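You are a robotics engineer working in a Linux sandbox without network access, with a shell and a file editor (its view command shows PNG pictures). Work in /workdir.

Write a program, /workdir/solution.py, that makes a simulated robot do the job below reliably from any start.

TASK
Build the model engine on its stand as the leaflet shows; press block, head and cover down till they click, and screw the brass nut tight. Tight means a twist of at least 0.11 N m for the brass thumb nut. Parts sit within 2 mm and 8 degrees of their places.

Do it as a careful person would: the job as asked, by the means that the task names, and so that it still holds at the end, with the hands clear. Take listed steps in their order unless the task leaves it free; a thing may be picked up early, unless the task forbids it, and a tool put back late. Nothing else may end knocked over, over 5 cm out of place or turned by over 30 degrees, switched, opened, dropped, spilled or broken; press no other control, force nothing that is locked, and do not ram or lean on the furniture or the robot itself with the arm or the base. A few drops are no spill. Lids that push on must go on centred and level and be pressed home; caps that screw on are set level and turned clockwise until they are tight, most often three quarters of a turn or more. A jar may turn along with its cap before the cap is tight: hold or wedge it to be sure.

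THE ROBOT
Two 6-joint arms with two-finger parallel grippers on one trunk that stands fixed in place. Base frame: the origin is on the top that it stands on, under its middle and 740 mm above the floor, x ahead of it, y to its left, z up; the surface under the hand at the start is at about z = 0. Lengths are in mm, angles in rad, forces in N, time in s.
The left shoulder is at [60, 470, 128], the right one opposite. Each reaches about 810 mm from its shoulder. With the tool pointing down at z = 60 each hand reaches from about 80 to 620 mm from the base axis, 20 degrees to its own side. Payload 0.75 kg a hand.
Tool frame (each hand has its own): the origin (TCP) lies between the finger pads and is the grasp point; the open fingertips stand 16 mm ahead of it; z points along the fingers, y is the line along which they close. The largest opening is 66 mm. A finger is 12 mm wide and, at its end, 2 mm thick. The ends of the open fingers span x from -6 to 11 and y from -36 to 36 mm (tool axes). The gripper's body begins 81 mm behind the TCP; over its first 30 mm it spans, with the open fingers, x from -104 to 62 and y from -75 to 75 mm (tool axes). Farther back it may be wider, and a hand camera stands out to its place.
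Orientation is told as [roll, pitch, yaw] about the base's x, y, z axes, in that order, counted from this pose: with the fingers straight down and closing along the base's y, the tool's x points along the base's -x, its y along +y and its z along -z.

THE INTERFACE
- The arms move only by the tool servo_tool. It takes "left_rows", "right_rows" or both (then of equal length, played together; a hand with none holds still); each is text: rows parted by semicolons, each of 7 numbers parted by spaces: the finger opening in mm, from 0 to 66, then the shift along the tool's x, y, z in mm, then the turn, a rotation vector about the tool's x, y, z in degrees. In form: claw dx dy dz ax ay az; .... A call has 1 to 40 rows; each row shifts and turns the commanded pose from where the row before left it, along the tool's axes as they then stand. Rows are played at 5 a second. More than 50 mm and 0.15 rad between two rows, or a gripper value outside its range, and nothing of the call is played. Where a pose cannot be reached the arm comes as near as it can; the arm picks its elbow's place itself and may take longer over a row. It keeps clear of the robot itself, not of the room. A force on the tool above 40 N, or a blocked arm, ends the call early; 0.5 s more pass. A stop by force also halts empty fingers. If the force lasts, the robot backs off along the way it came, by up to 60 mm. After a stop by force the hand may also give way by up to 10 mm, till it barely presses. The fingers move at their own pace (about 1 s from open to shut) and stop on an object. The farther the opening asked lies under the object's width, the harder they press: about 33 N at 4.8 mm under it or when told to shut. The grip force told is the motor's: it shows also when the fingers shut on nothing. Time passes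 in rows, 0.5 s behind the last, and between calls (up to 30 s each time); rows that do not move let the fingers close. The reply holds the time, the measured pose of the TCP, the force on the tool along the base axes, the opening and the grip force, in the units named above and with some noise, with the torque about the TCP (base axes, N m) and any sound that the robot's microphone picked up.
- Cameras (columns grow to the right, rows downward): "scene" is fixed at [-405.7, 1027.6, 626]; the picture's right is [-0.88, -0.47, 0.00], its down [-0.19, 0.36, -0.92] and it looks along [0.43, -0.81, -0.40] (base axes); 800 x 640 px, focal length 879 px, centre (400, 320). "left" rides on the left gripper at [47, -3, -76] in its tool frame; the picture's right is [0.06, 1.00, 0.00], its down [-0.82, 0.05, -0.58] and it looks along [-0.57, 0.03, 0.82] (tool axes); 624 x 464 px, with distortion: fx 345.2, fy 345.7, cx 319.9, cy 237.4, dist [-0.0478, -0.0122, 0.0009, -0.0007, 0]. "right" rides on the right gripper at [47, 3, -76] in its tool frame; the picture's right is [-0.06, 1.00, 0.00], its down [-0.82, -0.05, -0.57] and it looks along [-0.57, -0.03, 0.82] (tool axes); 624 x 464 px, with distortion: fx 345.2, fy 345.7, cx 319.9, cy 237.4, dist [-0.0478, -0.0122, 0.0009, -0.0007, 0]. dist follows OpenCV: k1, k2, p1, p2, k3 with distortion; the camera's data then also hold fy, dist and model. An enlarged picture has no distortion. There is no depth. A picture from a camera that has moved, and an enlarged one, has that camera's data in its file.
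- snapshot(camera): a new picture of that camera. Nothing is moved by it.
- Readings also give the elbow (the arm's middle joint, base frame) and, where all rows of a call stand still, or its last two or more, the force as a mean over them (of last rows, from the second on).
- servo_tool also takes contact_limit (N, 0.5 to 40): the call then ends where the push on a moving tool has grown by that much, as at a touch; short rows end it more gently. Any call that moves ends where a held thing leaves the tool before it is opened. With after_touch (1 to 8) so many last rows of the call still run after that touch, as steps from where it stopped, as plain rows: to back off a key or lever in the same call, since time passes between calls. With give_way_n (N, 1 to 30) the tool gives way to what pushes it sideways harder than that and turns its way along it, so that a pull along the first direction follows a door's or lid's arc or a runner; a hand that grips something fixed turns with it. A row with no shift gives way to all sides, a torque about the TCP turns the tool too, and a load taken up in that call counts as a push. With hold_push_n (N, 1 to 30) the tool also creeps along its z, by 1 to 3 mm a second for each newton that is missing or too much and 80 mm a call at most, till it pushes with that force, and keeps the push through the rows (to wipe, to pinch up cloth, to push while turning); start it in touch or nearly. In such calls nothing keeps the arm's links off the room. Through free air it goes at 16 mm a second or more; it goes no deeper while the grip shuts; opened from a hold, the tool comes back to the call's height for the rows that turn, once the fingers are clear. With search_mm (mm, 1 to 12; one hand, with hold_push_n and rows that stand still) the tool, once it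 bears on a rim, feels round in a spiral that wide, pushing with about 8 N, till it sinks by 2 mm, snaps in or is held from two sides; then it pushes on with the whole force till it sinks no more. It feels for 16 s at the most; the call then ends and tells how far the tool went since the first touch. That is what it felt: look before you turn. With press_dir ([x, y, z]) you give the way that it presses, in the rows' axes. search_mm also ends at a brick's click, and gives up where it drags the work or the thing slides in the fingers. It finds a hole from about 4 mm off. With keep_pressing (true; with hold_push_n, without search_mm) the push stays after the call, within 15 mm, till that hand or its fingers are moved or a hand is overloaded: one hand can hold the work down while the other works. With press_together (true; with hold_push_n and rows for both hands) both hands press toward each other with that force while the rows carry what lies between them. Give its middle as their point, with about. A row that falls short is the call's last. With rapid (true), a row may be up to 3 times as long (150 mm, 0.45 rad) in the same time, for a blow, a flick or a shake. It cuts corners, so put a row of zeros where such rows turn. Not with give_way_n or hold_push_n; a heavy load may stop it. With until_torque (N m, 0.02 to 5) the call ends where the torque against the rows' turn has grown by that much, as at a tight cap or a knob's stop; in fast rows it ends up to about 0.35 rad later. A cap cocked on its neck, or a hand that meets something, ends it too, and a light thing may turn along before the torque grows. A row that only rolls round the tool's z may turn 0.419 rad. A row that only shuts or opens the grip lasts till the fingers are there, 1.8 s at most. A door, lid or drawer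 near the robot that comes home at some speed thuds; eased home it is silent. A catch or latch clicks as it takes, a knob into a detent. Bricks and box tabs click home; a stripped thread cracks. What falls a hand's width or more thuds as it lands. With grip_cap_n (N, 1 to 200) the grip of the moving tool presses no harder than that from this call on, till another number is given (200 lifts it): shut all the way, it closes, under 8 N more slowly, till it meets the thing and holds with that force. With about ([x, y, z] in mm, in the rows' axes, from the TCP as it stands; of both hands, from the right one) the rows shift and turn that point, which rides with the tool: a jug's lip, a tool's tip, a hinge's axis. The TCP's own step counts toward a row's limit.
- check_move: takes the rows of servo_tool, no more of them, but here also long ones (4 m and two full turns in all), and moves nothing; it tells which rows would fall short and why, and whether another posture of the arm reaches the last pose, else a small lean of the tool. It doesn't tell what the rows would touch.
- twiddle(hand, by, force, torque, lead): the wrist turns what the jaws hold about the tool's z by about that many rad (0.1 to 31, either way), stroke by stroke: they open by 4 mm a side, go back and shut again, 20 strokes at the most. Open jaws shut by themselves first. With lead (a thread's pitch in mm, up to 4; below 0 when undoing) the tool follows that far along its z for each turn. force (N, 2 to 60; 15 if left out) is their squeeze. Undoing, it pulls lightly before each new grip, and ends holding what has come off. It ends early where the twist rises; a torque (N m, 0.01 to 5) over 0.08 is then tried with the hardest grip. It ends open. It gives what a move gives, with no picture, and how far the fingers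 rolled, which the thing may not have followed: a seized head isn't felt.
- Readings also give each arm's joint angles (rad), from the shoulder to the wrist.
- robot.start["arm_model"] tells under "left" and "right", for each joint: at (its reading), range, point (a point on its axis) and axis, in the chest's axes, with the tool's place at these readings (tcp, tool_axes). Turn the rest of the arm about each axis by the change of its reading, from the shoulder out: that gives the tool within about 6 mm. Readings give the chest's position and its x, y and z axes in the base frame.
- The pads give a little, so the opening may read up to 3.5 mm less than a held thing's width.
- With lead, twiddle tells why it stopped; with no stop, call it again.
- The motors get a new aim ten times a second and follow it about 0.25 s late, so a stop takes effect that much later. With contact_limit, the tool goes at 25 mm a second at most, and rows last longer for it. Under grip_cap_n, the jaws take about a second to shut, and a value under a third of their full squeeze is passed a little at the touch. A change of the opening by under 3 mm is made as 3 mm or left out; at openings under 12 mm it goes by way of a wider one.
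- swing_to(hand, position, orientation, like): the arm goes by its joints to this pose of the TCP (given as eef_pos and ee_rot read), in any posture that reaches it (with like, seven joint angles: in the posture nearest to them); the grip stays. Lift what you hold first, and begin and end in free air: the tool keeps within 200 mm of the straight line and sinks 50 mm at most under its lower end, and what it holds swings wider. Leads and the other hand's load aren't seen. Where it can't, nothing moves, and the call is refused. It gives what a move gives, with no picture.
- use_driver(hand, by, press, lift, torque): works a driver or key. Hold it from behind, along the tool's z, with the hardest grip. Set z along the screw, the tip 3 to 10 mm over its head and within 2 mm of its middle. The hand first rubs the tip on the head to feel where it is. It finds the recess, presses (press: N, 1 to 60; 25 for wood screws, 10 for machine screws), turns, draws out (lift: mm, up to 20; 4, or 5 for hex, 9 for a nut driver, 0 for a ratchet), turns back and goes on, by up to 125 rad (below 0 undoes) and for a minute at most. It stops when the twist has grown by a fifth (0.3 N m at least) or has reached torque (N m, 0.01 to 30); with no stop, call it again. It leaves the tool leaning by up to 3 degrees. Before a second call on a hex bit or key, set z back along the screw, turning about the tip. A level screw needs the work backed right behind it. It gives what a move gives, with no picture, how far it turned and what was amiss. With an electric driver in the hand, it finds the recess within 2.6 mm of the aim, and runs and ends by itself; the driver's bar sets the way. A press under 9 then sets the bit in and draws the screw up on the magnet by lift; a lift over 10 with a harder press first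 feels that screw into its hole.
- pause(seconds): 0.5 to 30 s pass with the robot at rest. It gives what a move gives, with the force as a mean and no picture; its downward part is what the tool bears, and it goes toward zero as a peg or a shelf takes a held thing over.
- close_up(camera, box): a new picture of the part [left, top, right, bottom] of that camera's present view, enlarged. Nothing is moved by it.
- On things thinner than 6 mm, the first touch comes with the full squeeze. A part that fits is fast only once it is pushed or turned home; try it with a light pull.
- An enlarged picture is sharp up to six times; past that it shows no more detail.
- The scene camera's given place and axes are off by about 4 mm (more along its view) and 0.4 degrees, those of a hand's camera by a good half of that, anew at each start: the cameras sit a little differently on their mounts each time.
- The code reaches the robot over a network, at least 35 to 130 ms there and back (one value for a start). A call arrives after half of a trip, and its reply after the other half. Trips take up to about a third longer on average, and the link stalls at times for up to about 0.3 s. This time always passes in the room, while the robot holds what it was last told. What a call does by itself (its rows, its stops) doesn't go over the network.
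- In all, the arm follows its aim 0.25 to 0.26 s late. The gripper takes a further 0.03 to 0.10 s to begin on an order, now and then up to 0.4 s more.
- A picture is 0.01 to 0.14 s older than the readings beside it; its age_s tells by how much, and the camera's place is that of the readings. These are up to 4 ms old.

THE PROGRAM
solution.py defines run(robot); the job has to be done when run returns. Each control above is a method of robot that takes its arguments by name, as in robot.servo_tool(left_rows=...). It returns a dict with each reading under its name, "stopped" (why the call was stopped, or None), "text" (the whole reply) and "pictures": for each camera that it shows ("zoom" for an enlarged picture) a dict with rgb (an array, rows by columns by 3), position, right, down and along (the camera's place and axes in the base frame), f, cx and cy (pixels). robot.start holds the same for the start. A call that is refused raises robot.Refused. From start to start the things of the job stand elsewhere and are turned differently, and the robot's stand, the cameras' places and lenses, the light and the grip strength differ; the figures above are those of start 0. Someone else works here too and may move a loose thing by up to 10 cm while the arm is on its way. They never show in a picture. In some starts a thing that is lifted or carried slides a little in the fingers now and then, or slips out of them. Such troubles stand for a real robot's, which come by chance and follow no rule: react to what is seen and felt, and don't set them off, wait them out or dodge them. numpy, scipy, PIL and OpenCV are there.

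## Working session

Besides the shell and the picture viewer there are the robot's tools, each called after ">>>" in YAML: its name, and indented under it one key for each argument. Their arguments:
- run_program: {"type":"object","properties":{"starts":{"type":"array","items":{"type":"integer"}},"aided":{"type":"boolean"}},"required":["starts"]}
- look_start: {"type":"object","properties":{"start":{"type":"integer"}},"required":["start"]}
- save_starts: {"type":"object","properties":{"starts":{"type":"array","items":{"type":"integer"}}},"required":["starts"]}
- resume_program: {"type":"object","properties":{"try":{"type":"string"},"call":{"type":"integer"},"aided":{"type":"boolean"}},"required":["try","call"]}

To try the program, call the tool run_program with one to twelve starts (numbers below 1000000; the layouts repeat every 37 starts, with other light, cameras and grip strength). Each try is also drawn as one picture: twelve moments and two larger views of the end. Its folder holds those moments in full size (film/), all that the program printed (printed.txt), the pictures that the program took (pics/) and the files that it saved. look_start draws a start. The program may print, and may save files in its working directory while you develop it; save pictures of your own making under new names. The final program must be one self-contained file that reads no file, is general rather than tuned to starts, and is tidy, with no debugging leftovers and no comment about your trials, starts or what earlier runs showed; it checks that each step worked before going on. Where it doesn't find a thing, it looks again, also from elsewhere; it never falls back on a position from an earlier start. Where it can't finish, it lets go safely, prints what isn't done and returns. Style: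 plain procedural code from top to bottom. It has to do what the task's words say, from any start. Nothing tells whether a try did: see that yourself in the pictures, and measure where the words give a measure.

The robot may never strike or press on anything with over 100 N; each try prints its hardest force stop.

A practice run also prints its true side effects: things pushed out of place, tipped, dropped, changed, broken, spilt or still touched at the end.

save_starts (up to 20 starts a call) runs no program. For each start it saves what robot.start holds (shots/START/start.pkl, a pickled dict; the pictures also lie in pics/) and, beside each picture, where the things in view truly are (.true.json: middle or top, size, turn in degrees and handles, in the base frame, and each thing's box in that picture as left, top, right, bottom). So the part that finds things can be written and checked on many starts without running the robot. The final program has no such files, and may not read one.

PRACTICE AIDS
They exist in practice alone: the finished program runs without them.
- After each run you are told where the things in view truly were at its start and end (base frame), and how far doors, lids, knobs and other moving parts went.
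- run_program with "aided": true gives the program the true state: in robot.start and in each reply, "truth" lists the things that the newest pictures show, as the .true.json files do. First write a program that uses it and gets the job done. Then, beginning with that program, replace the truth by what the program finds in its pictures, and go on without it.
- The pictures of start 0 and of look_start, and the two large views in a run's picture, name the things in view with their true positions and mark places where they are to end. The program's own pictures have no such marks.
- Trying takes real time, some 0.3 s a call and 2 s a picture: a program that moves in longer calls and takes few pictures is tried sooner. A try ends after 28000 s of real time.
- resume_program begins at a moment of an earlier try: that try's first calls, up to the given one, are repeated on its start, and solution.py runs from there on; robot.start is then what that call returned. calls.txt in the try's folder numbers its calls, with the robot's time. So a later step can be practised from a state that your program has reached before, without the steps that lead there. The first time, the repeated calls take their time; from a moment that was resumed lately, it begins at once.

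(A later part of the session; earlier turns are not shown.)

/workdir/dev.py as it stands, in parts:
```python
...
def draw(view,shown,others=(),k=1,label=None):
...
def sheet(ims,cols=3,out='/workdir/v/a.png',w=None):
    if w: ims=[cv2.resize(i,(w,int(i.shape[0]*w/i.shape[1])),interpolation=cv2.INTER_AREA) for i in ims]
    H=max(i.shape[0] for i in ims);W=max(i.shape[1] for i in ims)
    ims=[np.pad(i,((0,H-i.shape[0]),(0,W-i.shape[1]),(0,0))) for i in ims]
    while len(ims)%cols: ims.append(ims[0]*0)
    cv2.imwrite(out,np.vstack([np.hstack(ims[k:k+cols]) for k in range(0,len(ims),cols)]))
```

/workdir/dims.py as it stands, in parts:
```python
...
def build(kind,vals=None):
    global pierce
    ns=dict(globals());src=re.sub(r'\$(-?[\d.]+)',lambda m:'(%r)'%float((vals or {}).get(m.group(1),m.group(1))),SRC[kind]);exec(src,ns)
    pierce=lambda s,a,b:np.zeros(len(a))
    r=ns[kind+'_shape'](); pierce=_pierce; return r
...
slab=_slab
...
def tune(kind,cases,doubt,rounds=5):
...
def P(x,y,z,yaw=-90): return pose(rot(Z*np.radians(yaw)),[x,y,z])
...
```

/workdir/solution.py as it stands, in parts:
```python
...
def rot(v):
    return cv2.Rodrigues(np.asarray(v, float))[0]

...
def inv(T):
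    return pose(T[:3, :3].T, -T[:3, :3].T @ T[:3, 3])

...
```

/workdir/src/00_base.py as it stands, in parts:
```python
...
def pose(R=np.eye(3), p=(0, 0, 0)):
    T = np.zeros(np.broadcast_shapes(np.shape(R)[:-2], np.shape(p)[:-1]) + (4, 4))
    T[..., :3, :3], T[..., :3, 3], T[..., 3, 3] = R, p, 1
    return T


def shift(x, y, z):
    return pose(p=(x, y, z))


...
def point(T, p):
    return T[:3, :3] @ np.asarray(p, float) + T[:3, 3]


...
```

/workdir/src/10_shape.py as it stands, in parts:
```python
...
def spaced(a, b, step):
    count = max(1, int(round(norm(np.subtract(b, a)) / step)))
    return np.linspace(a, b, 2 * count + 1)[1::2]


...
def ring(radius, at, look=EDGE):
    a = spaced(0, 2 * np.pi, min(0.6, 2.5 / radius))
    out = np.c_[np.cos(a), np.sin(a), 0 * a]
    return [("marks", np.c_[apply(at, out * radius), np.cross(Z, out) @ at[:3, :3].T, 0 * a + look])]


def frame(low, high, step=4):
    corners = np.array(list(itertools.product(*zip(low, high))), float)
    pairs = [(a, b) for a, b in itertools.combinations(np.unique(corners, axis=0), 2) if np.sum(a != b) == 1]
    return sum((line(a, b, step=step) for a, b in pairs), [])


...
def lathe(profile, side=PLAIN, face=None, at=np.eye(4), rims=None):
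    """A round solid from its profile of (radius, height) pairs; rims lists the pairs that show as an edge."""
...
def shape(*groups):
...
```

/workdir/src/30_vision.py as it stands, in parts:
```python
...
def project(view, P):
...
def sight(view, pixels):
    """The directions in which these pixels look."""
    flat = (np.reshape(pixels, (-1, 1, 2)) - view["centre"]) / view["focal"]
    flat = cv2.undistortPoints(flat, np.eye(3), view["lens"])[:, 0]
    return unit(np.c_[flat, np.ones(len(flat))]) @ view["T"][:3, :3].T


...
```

```bash
cd /workdir && cat models.tpl dims.py old/kin.py fingers.py
```

```text
BORES = (-42, -14, 14, 42)
MAT = np.array([318.0, 148.0])
SIDES = (-1, 1)
def board_shape():
    pitch = MAT / (16, 7.5)
    grid = [line((i * pitch[0], -118, 0), (i * pitch[0], 138, 0), LIGHT_LINE, 9.9) for i in range(-15, 16)]
    grid += [line((-298 if j > -6 else -100, j * pitch[1], 0), (298, j * pitch[1], 0), LIGHT_LINE, 9.9) for j in np.arange(-6.5, 7)]
    racks = [box(($-303, $-122, 0), ($-123, $-94, $27)), box(($119, $-131, 0), ($277, $-105, $13))]
    racks += [ring($6, shift(x, -108, $27)) for x in (-285, -237, -189, -141)]
    racks += [ring($4.4, shift(x, -118, $13)) for x in (135, 177, 219, 261)]
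    cradles = [slab((x - 3, -49, 0), (x + 3, -21, 28)) for x in (-276, -160)]
    cradles += [slab((x - 3, y - 10, 0), (x + 3, y + 10, 18)) for x in (150, 260) for y in (-62, -12)]
    return shape(frame((*-MAT, 0), (*MAT, 0), 10), *grid, *racks, *cradles)
def stand_shape():
    top=$57.5; y=$-70; low=$55.5; inner=$56
    ends=[box((s*inner,y+t*$6.8,40),(s*66,y+t*27,top)) for s in SIDES for t in SIDES]
    walls=[box((-inner,y+t*$21,40),(inner,y+t*27,low)) for t in SIDES]
    pins=[lathe([($2.5,top),($2.5,top+$5),($1,top+$9)],at=shift(s*$61,y-$19,0)) for s in SIDES]
    return shape(slab((-95,-120,0),(95,6,18)),frame((-$95,-$120,$17.5),($95,$6,$17.5)),slab((-66,y-27,34),(66,y+27,40)),rod($3.5,18,$132,at=shift(0,$-14,0)),*ends,*walls,*pins)
def crank_shape():
    a=$8;t=$2.25;r=$13.5
    webs=[rod(r,x+s*a-t,x+s*a+t,DARK) for x in BORES for s in SIDES]
    return shape(rod($22,-$76,-$68.5,DARK),lathe([($12.5,$68),($10,72),($12.5,$76)],DARK,rims=(0,2)),rod($5,-68,-52,STEEL,rims=()),rod($5,52,68,STEEL,rims=()),*webs)
def cam_shape():
    lobes=[rod($4.8,x+s*$3.5-2,x+s*3.5+2,DARK) for x in BORES for s in SIDES]
    c=$49.3
    collars=[rod($6,s*c-1.5,s*c+1.5,STEEL) for s in SIDES]
    return shape(rod($3.25,-$59,69,STEEL),rod($11,$69,$76,BRASS),*lobes,*collars)
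def block_shape():
    top=$66
    bores=[ring($12.0,shift(x,0,top)) for x in BORES]
    plugs=[rod($5.5,27,$27.8,BRASS,at=shift(x,0,$42)@turn(X*np.pi/2),rims=(1,)) for x in BORES]
    pins=[lathe([(2.5,top),(2.5,top+5),(1,top+9)],STEEL,at=shift(s*$61,-$19,0)) for s in SIDES]
    return shape(box((-66,-27,0),(66,27,top),BLUE),frame((-$56,-$22,0),(56,22,0)),*bores,*plugs,*pins)
def head_shape():
    top=$24; y=$56
    tappets=[rod($3,top,top+$2,YELLOW,at=shift(x+s*$5,t*$14,0),rims=(1,)) for x in BORES for s in SIDES for t in SIDES]
    forks=[slab((s*52,t*14+u*3.6,top),(s*58,t*14+u*9.5,top+12),GREY)+frame((s*$52,t*14+u*$6,top+$15),(s*$57,t*14+u*$7.5,top+15),2.5)[:0] for s in SIDES for t in SIDES for u in SIDES]
    return shape(box((-66,-27,0),(66,27,top),STEEL),slab((-21,27,4),(21,41,20),STEEL),slab((-13,43,8),(13,69,32),BRASS),rod($15,$33,$36,STEEL,GREY,at=shift(0,y,0)),rod($2.5,36,$56,STEEL,at=shift(0,y,0),rims=()),*tappets,*forks)
def cover_shape():
    top=$27.5
    holes=[ring($4.3,shift(x,0,top)) for x in BORES]
    h=$28
    return shape(box((-66,-27,0),(66,27,top),RED),*holes,*[line((-60,s*y+t*$0.7,h),(60,s*y+t*0.7,h),step=12) for s in SIDES for t in SIDES for y in(13,17,21)],*[frame((66,s*$9.5,0),(66,s*$18.5,$18)) for s in SIDES])
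def piston_shape():
    r=$11.5
    return shape(lathe([($10,$1),(r,$3),(r,$22.2),($10.8,23)],STEEL,GREY,rims=(0,3)),lathe([($1.8,-$23),($5,-$19.5),($5,-$17),($3.2,-$14),($3.2,1)],DARK,rims=(0,1)),*[ring(r,shift(0,0,z),DARK_LINE) for z in($15,$17.3,$19.6)])
def boot_shape():
    r=$7
    return shape(lathe([(r,-$3),(r,$11),($5.5,$13)],YELLOW,rims=(0,1,2)),lathe([($2.2,-13),($4,-$10),($4,-3)],GREY,rims=(0,2)))
def cleaner_shape():
    r=$24
    return shape(rod(r,-7,-$5,STEEL,GREY),rod($23,-5,5,ORANGE,rims=()),rod(r,$5,$7,STEEL,GREY),*[ring($3,shift(0,0,s*7)) for s in SIDES])
def nut_shape():
    h=$5
    return shape(lathe([($12.2,-5),($12.8,-4.2),($12.8,h-.8),($12.2,h)],BRASS,YELLOW,rims=(1,3)),ring($2.8,shift(0,0,h)),ring(2.8,shift(0,0,-5)))
exec(open('dev.py').read())
tpl=open('models.tpl').read()
head,*fns=re.split(r'(?m)^(?=def )',tpl); exec(head)
SRC={re.match(r'def (\w+)_shape',f).group(1):f for f in fns}
_pierce=pierce
def build(kind,vals=None):
    global pierce
    ns=dict(globals());src=re.sub(r'\$(-?[\d.]+)',lambda m:'(%r)'%float((vals or {}).get(m.group(1),m.group(1))),SRC[kind]);exec(src,ns)
    pierce=lambda s,a,b:np.zeros(len(a))
    r=ns[kind+'_shape'](); pierce=_pierce; return r
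def _slab(low,high,paint=0):
    low, high = np.minimum(low, high), np.maximum(low, high)
    return [("solids", [[*shift(*-(low + high) / 2).ravel(), *(high-low) / 2, 0, 0]]),('skin',np.c_[np.array([low,high]),np.zeros((2,5))])]
slab=_slab
SHAPES={k:build(k) for k in SRC}
def tune(kind,cases,doubt,rounds=5):
    # cases: [T, views]; each view gets its own small pose slack
    keys=list(dict.fromkeys(re.findall(r'\$(-?[\d.]+)',SRC[kind])));x0=np.array([float(k) for k in keys]);x=x0.copy()
    for it in range(rounds):
        SHAPES[kind]=S=build(kind,dict(zip(keys,x+1e-4)));Sd=[build(kind,dict(zip(keys,x+1e-4+1e-6*e))) for e in np.eye(len(x))]
        Hs=np.eye(len(x))*2;g=(x0-x)*2*.3;sh=[]
        for c in cases:
            if doubt is not None: r=fit_thing(kind,c[0],c[1],doubt if it<2 else doubt/4);c[0]=r['T'];sh.append(r['share'])
            T=c[0]
            for v in c[1]:
                eye=point(inv(T),v['T'][:3,3]);f=lambda S:np.vstack([S['marks'],contours(S['solids'],eye)])
                m=f(S);dP=np.stack([(f(s)[:,:3]-m[:,:3])*1e6@T[:3,:3].T for s in Sd],1)
                m=np.c_[apply(T,m[:,:3]),m[:,3:6]@T[:3,:3].T,m[:,6]]
                ok=(sample(v['free'],project(v,m[:,:3]))>.99)&~hidden(m[:,:3],v['T'][:3,3],[dict(kind=kind,T=T)])
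                if ok.sum()<5: continue
                C=spread(.25,.001)
                J,pl,st=edges_near(v,m[ok],T[:3,3],spread(1.2,.001));wd=[3,2,1.4,1,.8,.8,.8][it]
                p=st*np.exp(-.5*(pl/wd)**2);k=p.argmax(1);n=np.arange(len(k));W=p[n,k]/wd**2;e=pl[n,k]
                A=np.einsum('nki,ni->nk',dP[ok],J[:,:3]);Hjj=J.T@(J*W[:,None])+inv(C);Haj=A.T@(J*W[:,None])
                Hs+=A.T@(A*W[:,None])-Haj@inv(Hjj)@Haj.T; g+=A.T@(W*e)-Haj@inv(Hjj)@(J.T@(W*e))
        x+=np.linalg.solve(Hs,g)
    SHAPES[kind]=build(kind,dict(zip(keys,x)))
    print(kind,np.round(sh,2),' '.join(f'{k}->{a:.2f}'+('?' if s>.2 else '') for k,a,s in zip(keys,x,np.sqrt(np.diag(inv(Hs))))),[c[0][:3,3].round(1).tolist() for c in cases])
def P(x,y,z,yaw=-90): return pose(rot(Z*np.radians(yaw)),[x,y,z])
def AX(x,y,z,a): return pose(swing(Z,unit(np.array(a,float))),[x,y,z])
if __name__=='__main__':
  V=[dict(T=v['T'],rgb=v['rgb'].astype(np.float32),free=np.ones(v['rgb'].shape[:2],np.float32),focal=v['f'],centre=v['c'],lens=v['dist']) for v in pickle.load(open('views009.pkl','rb'))]
  g=lambda *i:[V[k] for k in i]
  jobs=dict(board=[[P(0,0,0),g(59,60,61,62,52,53,54,57,58,50,51,79,68,69)]],stand=[[P(0,0,0),g(89,90,91,92,93,94)]],crank=[[AX(-35,218,24,-Y),g(0,2,3,4)],[AX(68,310,17,[np.cos(2.932),np.sin(2.932),-.07]),g(49,50,51)]],
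    cam=[[AX(-62,-205,15,-Y),g(59,60,61,62)],[AX(-12,-205,15,-Y),g(63,64,65,66,67)]],block=[[P(70,218,0),g(32,34,35)]],head=[[P(70,40,0),g(81,82,83,84)]],cover=[[P(90,-130,0),g(85,86)]],
    piston=[[AX(-36,117,23,-Z),g(55,56)],[AX(-43,329,13,Z),g(57,58)],[AX(-71,279,12,[.2,.98,0]),g(52,53)]],boot=[[AX(-149,-230,13,Z),g(68,69)],[AX(23,-330,3,Z),g(70,71)],[AX(-184,-282,-3,[.966,.259,0]),g(72,73)]],
    cleaner=[[P(140,-279,7),g(75,76)]],nut=[[P(33,-289,5),g(87,88)],[P(115,-245,5),g(42,43)]])
  ims=[]
  for k,c in jobs.items():
    if len(sys.argv)>1 and k not in sys.argv: continue
    tune(k,c,None if k in('board','stand') else spread(1,.02),6)
    if k not in('board','cover'): ims.append(draw(c[-1][1][1],[dict(kind=k,T=c[-1][0])]))
  sheet(ims)
import numpy as np, cv2
from scipy.spatial.transform import Rotation

DOWN = np.diag([-1.0, 1.0, -1.0])
JOINTS = [0, 1, 3, 4, 5, 6]
X, Y, Z = np.eye(3)

def rot(v):
    return cv2.Rodrigues(np.asarray(v, float))[0]

def rotvec(R):
    return Rotation.from_matrix(R).as_rotvec()

def pose(R=np.eye(3), p=(0, 0, 0)):
    T = np.eye(4)
    T[:3, :3], T[:3, 3] = R, p
    return T

def inv(T):
    return pose(T[:3, :3].T, -T[:3, :3].T @ T[:3, 3])

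def read_pose(r, h):
    return pose(Rotation.from_euler('xyz', r[h + '_ee_rot']).as_matrix() @ DOWN, r[h + '_eef_pos'])

def model(start, h):
    m = start['arm_model'][h]
    pt = np.array(m['point']); q=np.array(m['at'])[JOINTS]
    s = m['axis'][0][2]
    up = pt[3]-pt[1]
    return dict(sign=np.array([s,1,1,s,1,s]), shoulder=pt[1]+[0,0,128.0], upper=np.linalg.norm(up), fore=np.linalg.norm(pt[5]-pt[3]), hand=np.linalg.norm(m['tcp']-pt[5]),
                crook=np.arctan2(up@np.cross(m['axis'][1],Z),up[2])-q[1], range=np.array(m['range'])[JOINTS])

def fk(m, q):
    Rw = rot(Z*q[0]); Rf = Rw@rot(Y*(q[1]+q[2]))
    R = Rf@rot(Z*q[3])@rot(Y*q[4])@rot(Z*q[5])
    return pose(R, m['shoulder']+(Rw@rot(Y*(q[1]+m['crook'])))[:,2]*m['upper']+Rf[:,2]*m['fore']+R[:,2]*m['hand'])

def ik(m, T):
    w = T[:3,3]-T[:3,2]*m['hand']-m['shoulder']
    d = np.linalg.norm(w); a,b=m['upper'],m['fore']
    q0=np.arctan2(w[1],w[0])
    lean=np.arctan2(np.hypot(w[0],w[1]),w[2])-np.arccos((a*a+d*d-b*b)/(2*a*d))
    bend=np.arccos((d*d-a*a-b*b)/(2*a*b))
    W=(rot(Z*q0)@rot(Y*(lean+bend))).T@T[:3,:3]
    return np.array([q0,lean-m['crook'],bend+m['crook'],np.arctan2(W[1,2],W[0,2]),np.arccos(W[2,2]),np.arctan2(W[2,1],-W[2,0])])

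def rows_between(A, B, claw, step=30, turn=0.14, n=None):
    D = inv(A) @ B
    w = rotvec(D[:3, :3])
    n = n or int(max(1, np.ceil(np.linalg.norm(D[:3, 3]) / step), np.ceil(np.linalg.norm(w) / turn)))
    out = []
    for i in range(n):
        d = rot(w * i / n).T @ D[:3, 3] / n
        out.append(' '.join('%.4f' % x for x in [claw, *d, *np.degrees(w / n)]))
    return out
exec(open('dev.py').read())
from scipy.optimize import least_squares
D=[]
for i in range(40):
    s=pickle.load(open(f'shots/{i}/start.pkl','rb'))
    for h in('left','right'):
        v=make_view(s['pictures'][h]); Tr=pose(Rotation.from_euler('xyz',s[h+'_ee_rot']).as_matrix()@DOWN,s[h+'_eef_pos']); v['T']=inv(Tr)@v['T']; D.append((v,s[h+'_width'],h))
for h in('left','right'):
    A=np.array([v['T'] for v,_,g in D if g==h]); M=pose(Rotation.from_matrix(A[:,:3,:3]).mean().as_matrix(),A[:,:3,3].mean(0)); print(h,M[:3,3],A[:,:3,3].std(0),np.std([offset(M,a)[3:]*1000 for a in A],0))
    for v,_,g in D:
        if g==h: v['T']=M
# lines: (a,b) for the +y finger, y from pad plane
L=np.array([[[6.5,0,16],[-1.5,0,16]],[[7.8,2.4,15],[19.5,18.8,-24]],[[-3.1,.2,14],[-19,5.2,-39]]],float);L0=L.copy()
NS=[6,20,24]
def marks(L,w):
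    rows=[];ix=[]
    for s in(-1,1):
        for k,(a,b) in enumerate(L):
            t=np.linspace(0,1,NS[k])[:,None];P=(a+(b-a)*t+[0,w/2,0])*[1,s,1]
            rows.append(np.c_[P,np.tile([*unit(b-a)*[1,s,1],0],(len(P),1))]);ix+=[(k,x,s) for x in t[:,0]]
    return np.vstack(rows),ix
def moved(m,T): return np.c_[apply(T,m[:,:3]),m[:,3:6]@T[:3,:3].T,m[:,6]]
C=spread(1.6,.003)
for it in range(6):
    Hs=np.eye(18)*.5;g=(L0-L).ravel()*.5;ds=[];sh=[];rs=[]
    for v,w,h in D:
        m,ix=marks(L,66); piv=shift(*v['T'][:3,3])
        r=fit(lambda T:[(v,moved(m,T@inv(piv)))],piv,C);T=r['T'];d=offset(piv,T);ds.append(d);sh.append(r['share'])
        J,pl,st=edges_near(v,moved(m,T@inv(piv)),T[:3,3],C/8)
        wd=[3,2,1.5,1,1,1][it];p=st*np.exp(-.5*(pl/wd)**2);k=p.argmax(1);n=np.arange(len(k));W=p[n,k]/wd**2;e=pl[n,k];rs.append(np.where(p[n,k]>.3,e,np.nan))
        A=np.zeros((len(k),3,2,3))
        for i,(kk,t,s) in enumerate(ix): A[i,kk,0]=J[i,:3]*[1,s,1]*(1-t);A[i,kk,1]=J[i,:3]*[1,s,1]*t
        A=A.reshape(-1,18);Ci=inv(C);Hjj=J.T@(J*W[:,None])+Ci;Haj=A.T@(J*W[:,None])
        Hs+=A.T@(A*W[:,None])-Haj@inv(Hjj)@Haj.T; g+=A.T@(W*e)-Haj@inv(Hjj)@(J.T@(W*e)-Ci@d)
    L+=np.linalg.solve(Hs,g).reshape(3,2,3)
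    print(np.mean(sh).round(2),np.min(sh).round(2),np.mean(ds,0)*[1,1,1,1e3,1e3,1e3],np.std(ds,0)*[1,1,1,1e3,1e3,1e3],np.nanstd(rs))
print(L.reshape(3,6));print(np.nanmean(rs,0)); print(np.mean(ds[::2],0),np.mean(ds[1::2],0),np.sqrt(np.diag(r['doubt'])))
```

```bash
cd /workdir && sed -i 's|count = max(1, int(round(norm(np.subtract(b, a)) / step)))|count = max(1, int(norm(np.subtract(b, a)) / step + 0.51))|' src/10_shape.py && python - <<'E'
s=open('/workdir/models.tpl').read()
s=s.replace("frame((-$95,-$120,$17.5),($95,$6,$17.5))","frame((-$95,-$120,$17.5),($95,$6,$17.5))")
open('/workdir/models.tpl','w').write(s)
E
time python dims.py
```

```text
board [] -303->-302.70 -122->-122.03 -123->-123.00? -94->-93.93 27->27.38 119->119.70 -131->-130.84 277->276.99 -105->-104.96 13->12.79 6->6.44 4.4->4.55 [[0.0, 0.0, 0.0]]
stand [] 57.5->58.55 -70->-71.11 55.5->53.41 56->56.04 6.8->6.21 21->21.50 2.5->2.04 5->4.96 1->0.71 9->8.59 61->60.95 19->18.25 95->94.98 120->119.87 17.5->16.79? 6->5.82? 3.5->3.44 132->131.92 -14->-13.84 [[0.0, 0.0, 0.0]]
crank [0.46 0.48] 8->7.55 2.25->2.28 13.5->13.66 22->22.73 76->75.81 68.5->68.13 12.5->12.86 68->67.24 10->10.93 5->5.00 [[-34.8, 218.3, 23.8], [68.5, 309.8, 17.2]]
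cam [0.54 0.49] 4.8->4.73 3.5->3.50 49.3->49.53 6->6.27 3.25->2.85 59->59.35 11->11.25 69->68.20 76->75.97 [[-61.7, -204.8, 14.2], [-11.7, -204.7, 14.3]]
block [0.48] 66->65.41 12.0->12.34 5.5->5.83? 27.8->27.88 42->42.22? 61->60.97 19->19.05 56->56.00? 22->22.00? [[70.2, 218.3, 0.4]]
head [0.57] 24->24.01 56->55.29 3->3.10 2->1.94 5->5.00 14->13.95 52->52.00? 6->6.00? 15->14.88 57->57.00? 7.5->7.50? 33->32.20 36->35.33 2.5->2.43 [[68.1, 40.5, -0.4]]
cover [0.77] 27.5->27.59 4.3->4.25 28->28.40 0.7->0.60 9.5->9.52 18.5->18.52 18->17.65? [[90.1, -130.0, -0.5]]
piston [0.59 0.66 0.78] 11.5->11.61 10->10.03 1->0.95 3->3.12? 22.2->22.20? 10.8->10.96 1.8->1.99 23->22.96 5->5.42 19.5->19.97 17->17.54? 3.2->3.36 14->14.53? 15->14.97 17.3->17.46 19.6->19.94 [[-35.4, 117.4, 22.4], [-42.8, 329.1, 13.3], [-70.9, 279.6, 11.7]]
boot [0.8  0.75 0.54] 7->6.99 3->2.36 11->10.76 5.5->5.49 13->12.77 2.2->2.23 4->4.06 10->10.33? [[-148.7, -229.8, 12.7], [23.1, -329.8, 2.8], [-184.4, -282.4, -4.7]]
cleaner [0.36] 24->24.34 5->4.88 23->23.55 7->6.83 3->2.69 [[140.5, -279.4, 6.6]]Traceback (most recent call last):
  File "/workdir/dims.py", line 51, in <module>
    tune(k,c,None if k in('board','stand') else spread(1,.02),6)
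    ~~~~^^^^^^^^^^^^^^^^^^^^^^^^^^^^^^^^^^^^^^^^^^^^^^^^^^^^^^^^
  File "/workdir/dims.py", line 27, in tune
    m=f(S);dP=np.stack([(f(s)[:,:3]-m[:,:3])*1e6@T[:3,:3].T for s in Sd],1)
                         ~~~~~~~~~~^~~~~~~~
ValueError: operands could not be broadcast together with shapes (90,3) (89,3) 

real	0m14.542s
user	0m18.556s
sys	0m0.619s
```

```bash
cd /workdir && python - <<'E'
s=open('/workdir/dims.py').read()
s=s.replace("dict(zip(keys,x+1e-4)));Sd=[build(kind,dict(zip(keys,x+1e-4+1e-6*e)))","dict(zip(keys,x+JIT[:len(x)])));Sd=[build(kind,dict(zip(keys,x+JIT[:len(x)]+1e-6*e)))")
s=s.replace("def tune(","JIT=np.random.default_rng(1).uniform(-.01,.01,50)\ndef tune(")
open('/workdir/dims.py','w').write(s)
E
time python dims.py | tail -3
```

```text
boot [0.8  0.75 0.54] 7->6.99 3->2.36 11->10.76 5.5->5.48 13->12.77 2.2->2.23 4->4.06 10->10.34? [[-148.7, -229.8, 12.7], [23.1, -329.8, 2.8], [-184.4, -282.4, -4.7]]
cleaner [0.36] 24->24.34 5->4.87 23->23.56 7->6.82 3->2.69 [[140.5, -279.4, 6.6]]
nut [0.68 0.71] 5->4.33 12.2->12.43 12.8->13.03 2.8->2.83 [[33.3, -288.6, 8.6], [115.4, -244.7, 8.5]]
real	0m14.072s
user	0m18.047s
sys	0m0.603s
```

View /workdir/v/a.png

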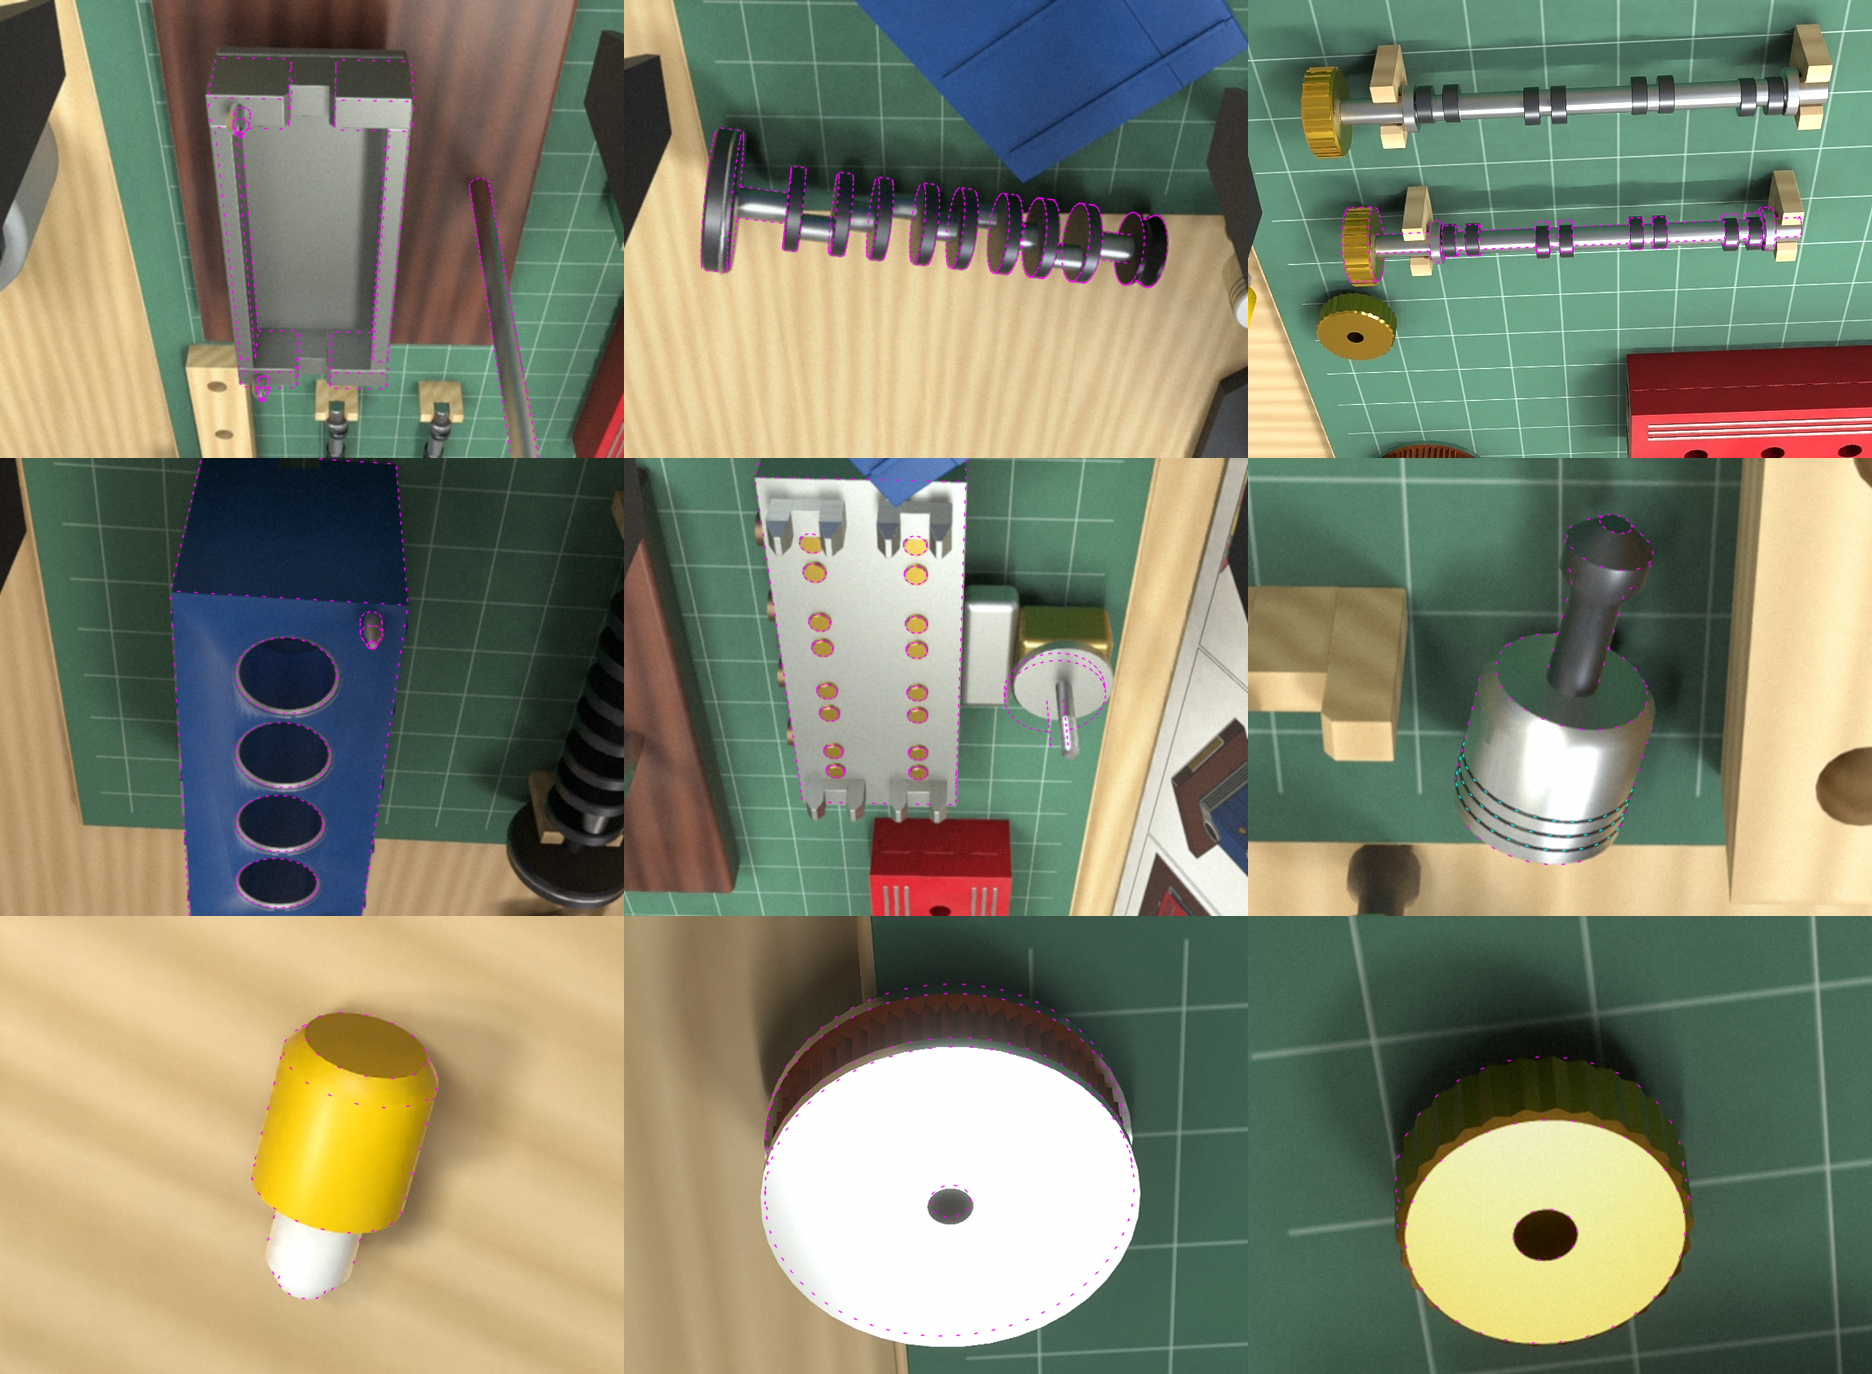

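```bash
cd /workdir && cat > t1.py <<'E'
exec(open('dims.py').read().split("if __name__")[0])
V=[dict(T=v['T'],rgb=v['rgb'].astype(np.float32),free=np.ones(v['rgb'].shape[:2],np.float32),focal=v['f'],centre=v['c'],lens=v['dist']) for v in pickle.load(open('views009.pkl','rb'))]
ims=[draw(V[i],[dict(kind='stand',T=P(0,0,0))],label=str(i)) for i in (89,90,91,92,93,94)]
sheet(ims)
ims=[draw(V[i],[dict(kind='head',T=P(68.1,40.5,-.4))],label=str(i)) for i in (81,82,83,84)]+[draw(V[i],[dict(kind='cleaner',T=P(140.5,-279.4,7))],label=str(i)) for i in (75,76)]
sheet(ims,out='v/b.png')
E
python t1.py
```

```text
(no output)
```

View /workdir/v/a.png

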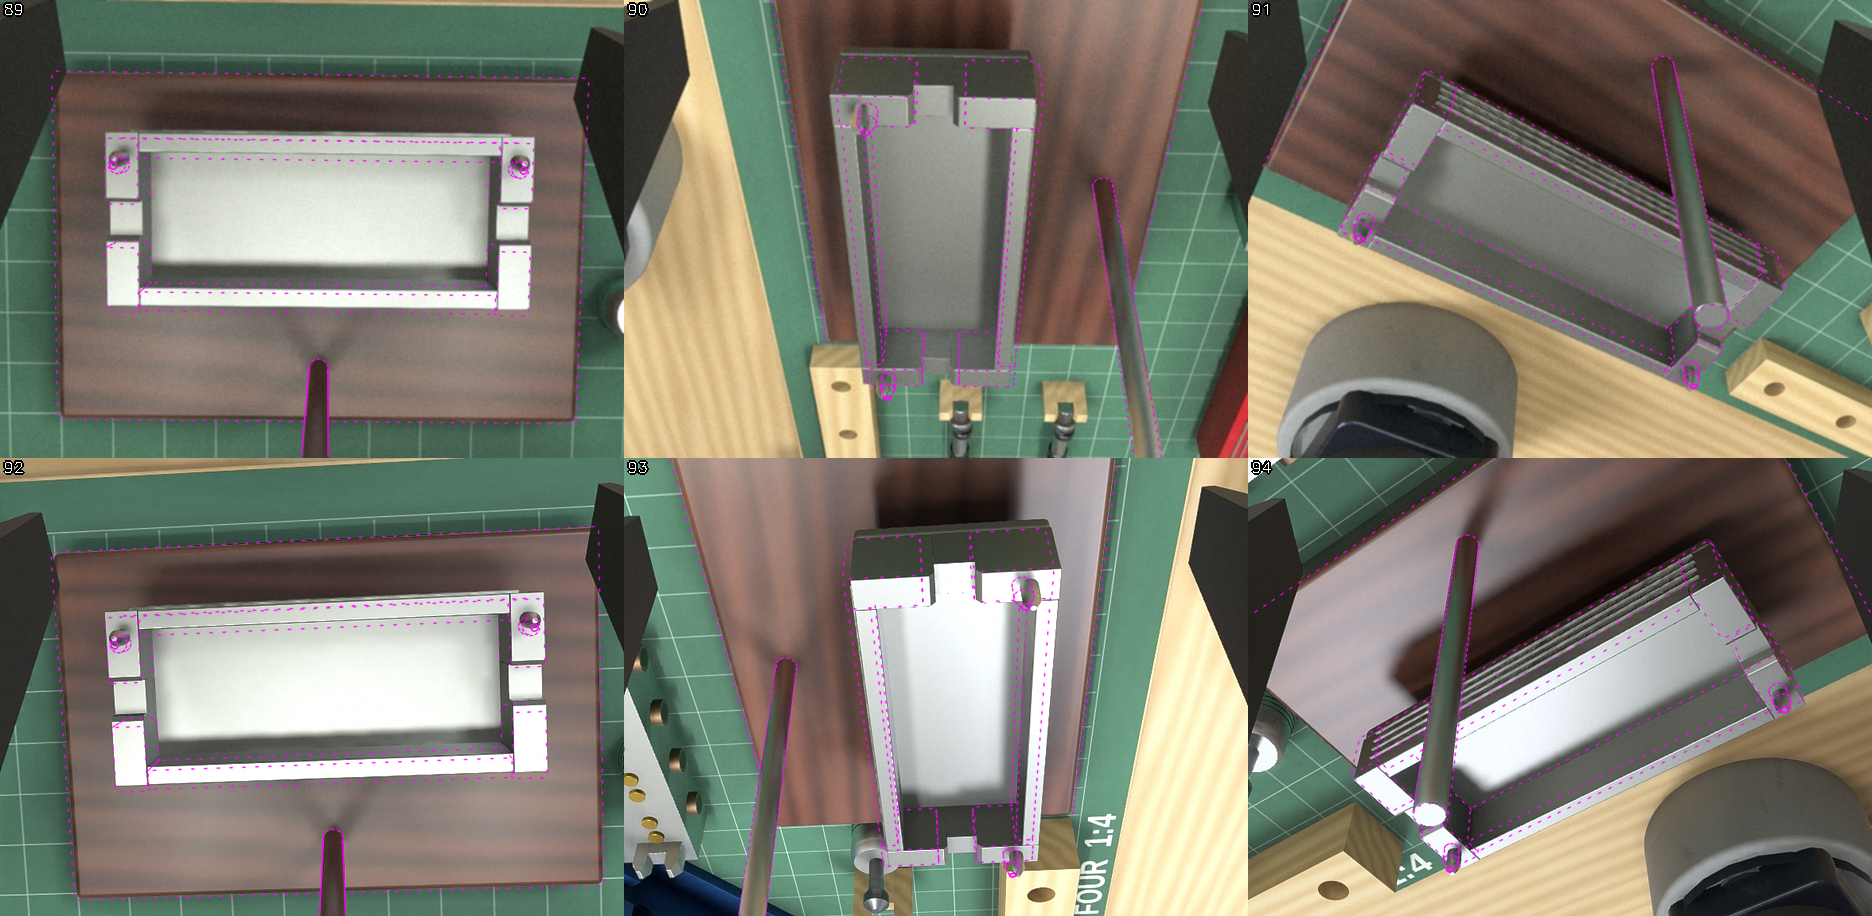

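View /workdir/v/b.png

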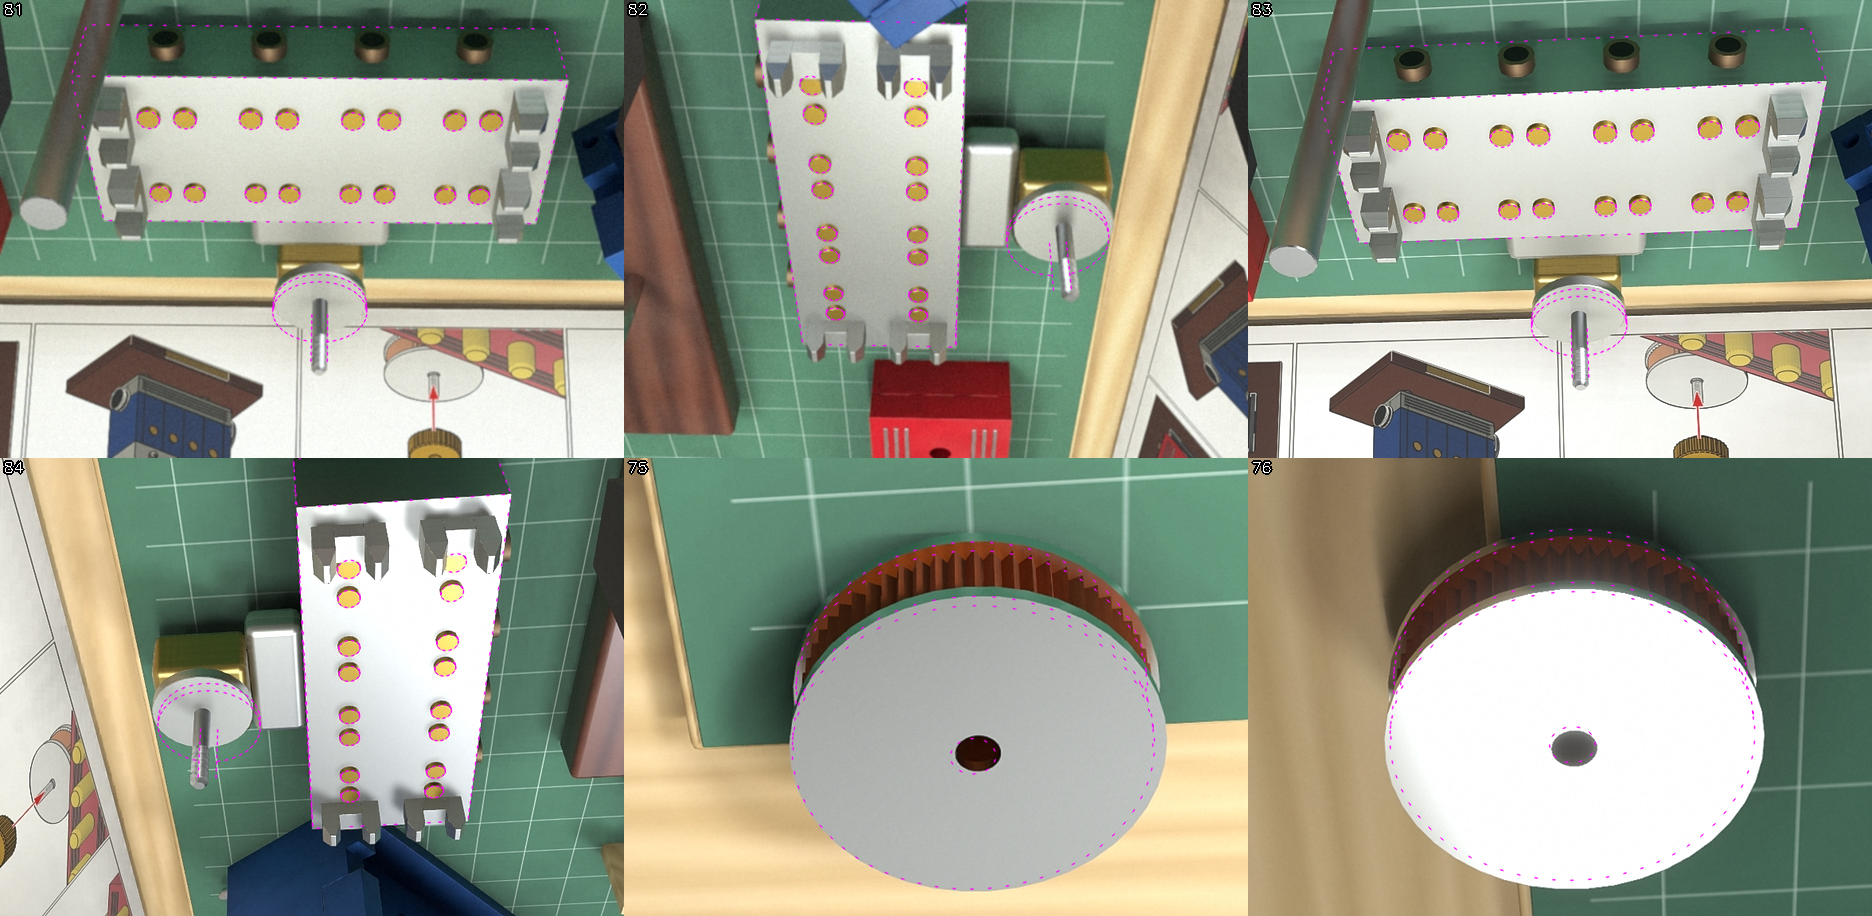

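```bash
cd /workdir && python - <<'E'
import json,glob
for i in range(0,40,3):
    d={}
    for f in glob.glob(f'shots/{i}/pics/*.true.json'):
        j=json.load(open(f))
        for t in (j if isinstance(j,list) else j.get('things',j)):
            d[t['name']]=t
    if i==0: print(d['engine stand'],d['brass thumb nut'],d['air cleaner'],d['cylinder head'],sep='\n')
    print(i,[(d[k].get('centre') or d[k].get('middle') or d[k].get('top'),d[k]['size']) for k in('engine stand','project board') if k in d])
E
cat > tri.py <<'E'
exec(open('dev.py').read())
V=[dict(T=v['T'],rgb=v['rgb'].astype(np.float32),free=np.ones(v['rgb'].shape[:2],np.float32),focal=v['f'],centre=v['c'],lens=v['dist']) for v in pickle.load(open('views009.pkl','rb'))]
def P(x,y,z,yaw=-90): return pose(rot(Z*np.radians(yaw)),[x,y,z])
def tri(T,*obs):
    A=np.zeros((3,3));b=np.zeros(3)
    for i,u,v in obs:
        d=sight(V[i],np.array([u%624,v%458],float))[0];M=np.eye(3)-np.outer(d,d);A+=M;b+=M@V[i]['T'][:3,3]
    p=np.linalg.solve(A,b);print(point(inv(T),p),[norm(project(V[i],p)-[u%624,v%458]).round(1) for i,u,v in obs])
E
cat > t1.py <<'E'
exec(open('tri.py').read())
H=P(68.1,40.5,-.4)
tri(H,(81,319,303),(82,1062,227),(83,1578,316),(84,202,714))
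tri(H,(81,319,369),(82,1070,293),(83,1580,383),(84,198,781))
tri(P(0,0,0),(91,1711,315),(94,1433,814),(81,43,213),(83,1294,262))
E
python t1.py
```

```text
[ 0.07 57.98 30.23] [np.float64(0.3), np.float64(0.6), np.float64(0.6), np.float64(1.0)]
[ 0.03 58.2  56.43] [np.float64(0.7), np.float64(0.6), np.float64(1.4), np.float64(0.7)]
[ -0.19 -14.05 131.56] [np.float64(0.7), np.float64(3.0), np.float64(2.0), np.float64(2.7)]Traceback (most recent call last):
  File "<stdin>", line 8, in <module>
KeyError: 'engine stand'
```

```bash
cd /workdir && python - <<'E'
import json,glob
for i in range(0,40,3):
    d={}
    for f in glob.glob(f'shots/{i}/**/*.true.json',recursive=True):
        j=json.load(open(f))
        for t in (j if isinstance(j,list) else j.get('things',j)):
            d[t['name']]=t
    if i==0: print(*[v for k,v in d.items() if any(w in k for w in('stand','nut','cleaner','head','board'))],sep='\n')
    print(i,[(k,[v[a] for a in v if a not in('name','box')]) for k,v in d.items() if 'stand' in k or 'board' in k])
E
```

```text
{'name': 'air cleaner', 'centre': [327.0, -319.0, 16.0], 'size': [50.0, 48.0, 14.0], 'yaw': -63.0, 'tilt': 23, 'foot_top_z': [-3.0, 35.0]}
{'name': 'cylinder head', 'centre': [311.0, 45.0, 39.0], 'size': [132.0, 99.0, 58.0], 'yaw': -90.0, 'tilt': 0, 'foot_top_z': [10.0, 68.0], 'box': [32, -24, 257, 138]}
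{'name': 'brass thumb nut', 'centre': [262.0, -303.0, 17.0], 'size': [26.0, 26.0, 13.0], 'yaw': 119.0, 'tilt': 0, 'foot_top_z': [10.0, 23.0]}
0 []
3 []
6 []
9 []
12 []
15 []
18 []
21 []
24 []
27 []
30 []
33 []
36 []
39 [('engine project board', [[220.0, 5.0, 20.0], [640.0, 300.0, 39.0], -90.0, 0, [0.0, 39.0]]), ('engine stand', [[163.0, 5.0, 76.0], [190.0, 126.0, 132.0], -90.0, 0, [10.0, 142.0]])]
```

```bash
cd /workdir && python - <<'E'
import json,glob
for i in range(0,40):
    d={}
    for f in glob.glob(f'shots/{i}/**/*.true.json',recursive=True):
        j=json.load(open(f))
        for t in (j if isinstance(j,list) else j.get('things',j)):
            d[t['name']]=t
    r=[(k[7:],v['centre'],v['yaw']) for k,v in d.items() if 'stand' in k or 'board' in k]
    if r: print(i,r)
E
ls runs/009_start24 runs/009_start24/film | head -30
```

```text
4 [('project board', [220.0, 5.0, 20.0], -90.0), ('stand', [163.0, 5.0, 76.0], -90.0)]
16 [('stand', [263.0, -45.0, 76.0], -90.0)]
38 [('project board', [220.0, 5.0, 20.0], -90.0)]
39 [('project board', [220.0, 5.0, 20.0], -90.0), ('stand', [163.0, 5.0, 76.0], -90.0)]
runs/009_start24:
calls.txt
film
film.png
log.pkl
pics
printed.txt
solution.py

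runs/009_start24/film:
00_0s.png
01_16s.png
02_28s.png
03_49s.png
04_67s.png
05_88s.png
06_104s.png
07_128s.png
08_158s.png
09_191s.png
10_216s.png
11_252s.png
```

```bash
cd /workdir && python - <<'E'
s=open('/workdir/models.tpl').read()
s=s.replace("top=$57.5; y=$-70; low=$55.5","top=$58; y=$-72; low=$56.5").replace("y+t*$6.8,40),(s*66,y+t*27,top)","y+t*$6.8,40),(s*$66,y+t*$27,top)").replace("y-$19,0))","y-$18,0))")
s=s.replace("top=$24; y=$56","top=$24; y=$58").replace("rod($15,$33,$36,STEEL,GREY,at=shift(0,y,0)),rod($2.5,36,$56,","rod($14,$27.5,$30,STEEL,GREY,at=shift(0,y,0)),rod($2.2,30,$56,").replace("slab((-13,43,8),(13,69,32),BRASS)","slab((-13,45,4),(13,71,27),BRASS)")
s=s.replace("r=$24\n    return shape(rod(r,-7,-$5,STEEL,GREY),rod($23,","r=$25\n    return shape(rod(r,-7,-$5,STEEL,GREY),rod($24,")
s=s.replace("""h=$5
    return shape(lathe([($12.2,-5),($12.8,-4.2),($12.8,h-.8),($12.2,h)],BRASS,YELLOW,rims=(1,3)),ring($2.8,shift(0,0,h)),ring(2.8,shift(0,0,-5)))""","""h=6.5
    return shape(lathe([($12.4,-2.5),($13,-$1.7),($13,h-.8),($12.4,h)],BRASS,YELLOW,rims=(1,3)),ring($2.8,shift(0,0,h)))""")
open('/workdir/models.tpl','w').write(s)
E
python dims.py stand head cleaner nut; cat > t1.py <<'E'
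exec(open('tri.py').read())
sheet([draw(V[i],[],label=str(i)) for i in (77,78,79,80,85,86,33,35,36)],out='v/b.png')
E
python t1.py
```

```text
stand [] 58->58.28 -72->-71.74 56.5->58.04 56->56.09 6.8->6.73 66->65.95 27->26.94 21->21.03 2.5->2.45 5->5.29 1->0.71 9->8.80 61->61.14 18->19.20 95->95.04 120->120.05 17.5->16.68? 6->5.86? 3.5->3.45 132->131.76 -14->-13.80 [[0.0, 0.0, 0.0]]
head [0.57] 24->24.00 58->58.00 3->3.13 2->1.91 5->5.00 14->14.01 52->52.00? 6->6.00? 15->15.00? 57->57.00? 7.5->7.50? 27.5->28.71 30->28.90 2.2->2.44 56->56.00? [[68.1, 40.5, -0.4]]
cleaner [0.82] 25->24.99 5->4.95 24->24.10 7->6.96 3->3.02 [[140.2, -278.7, 6.9]]
nut [0.63 0.75] 12.4->12.45 13->13.12 1.7->1.78 2.8->2.83 [[33.3, -288.6, 6.5], [115.3, -244.7, 6.4]]
```

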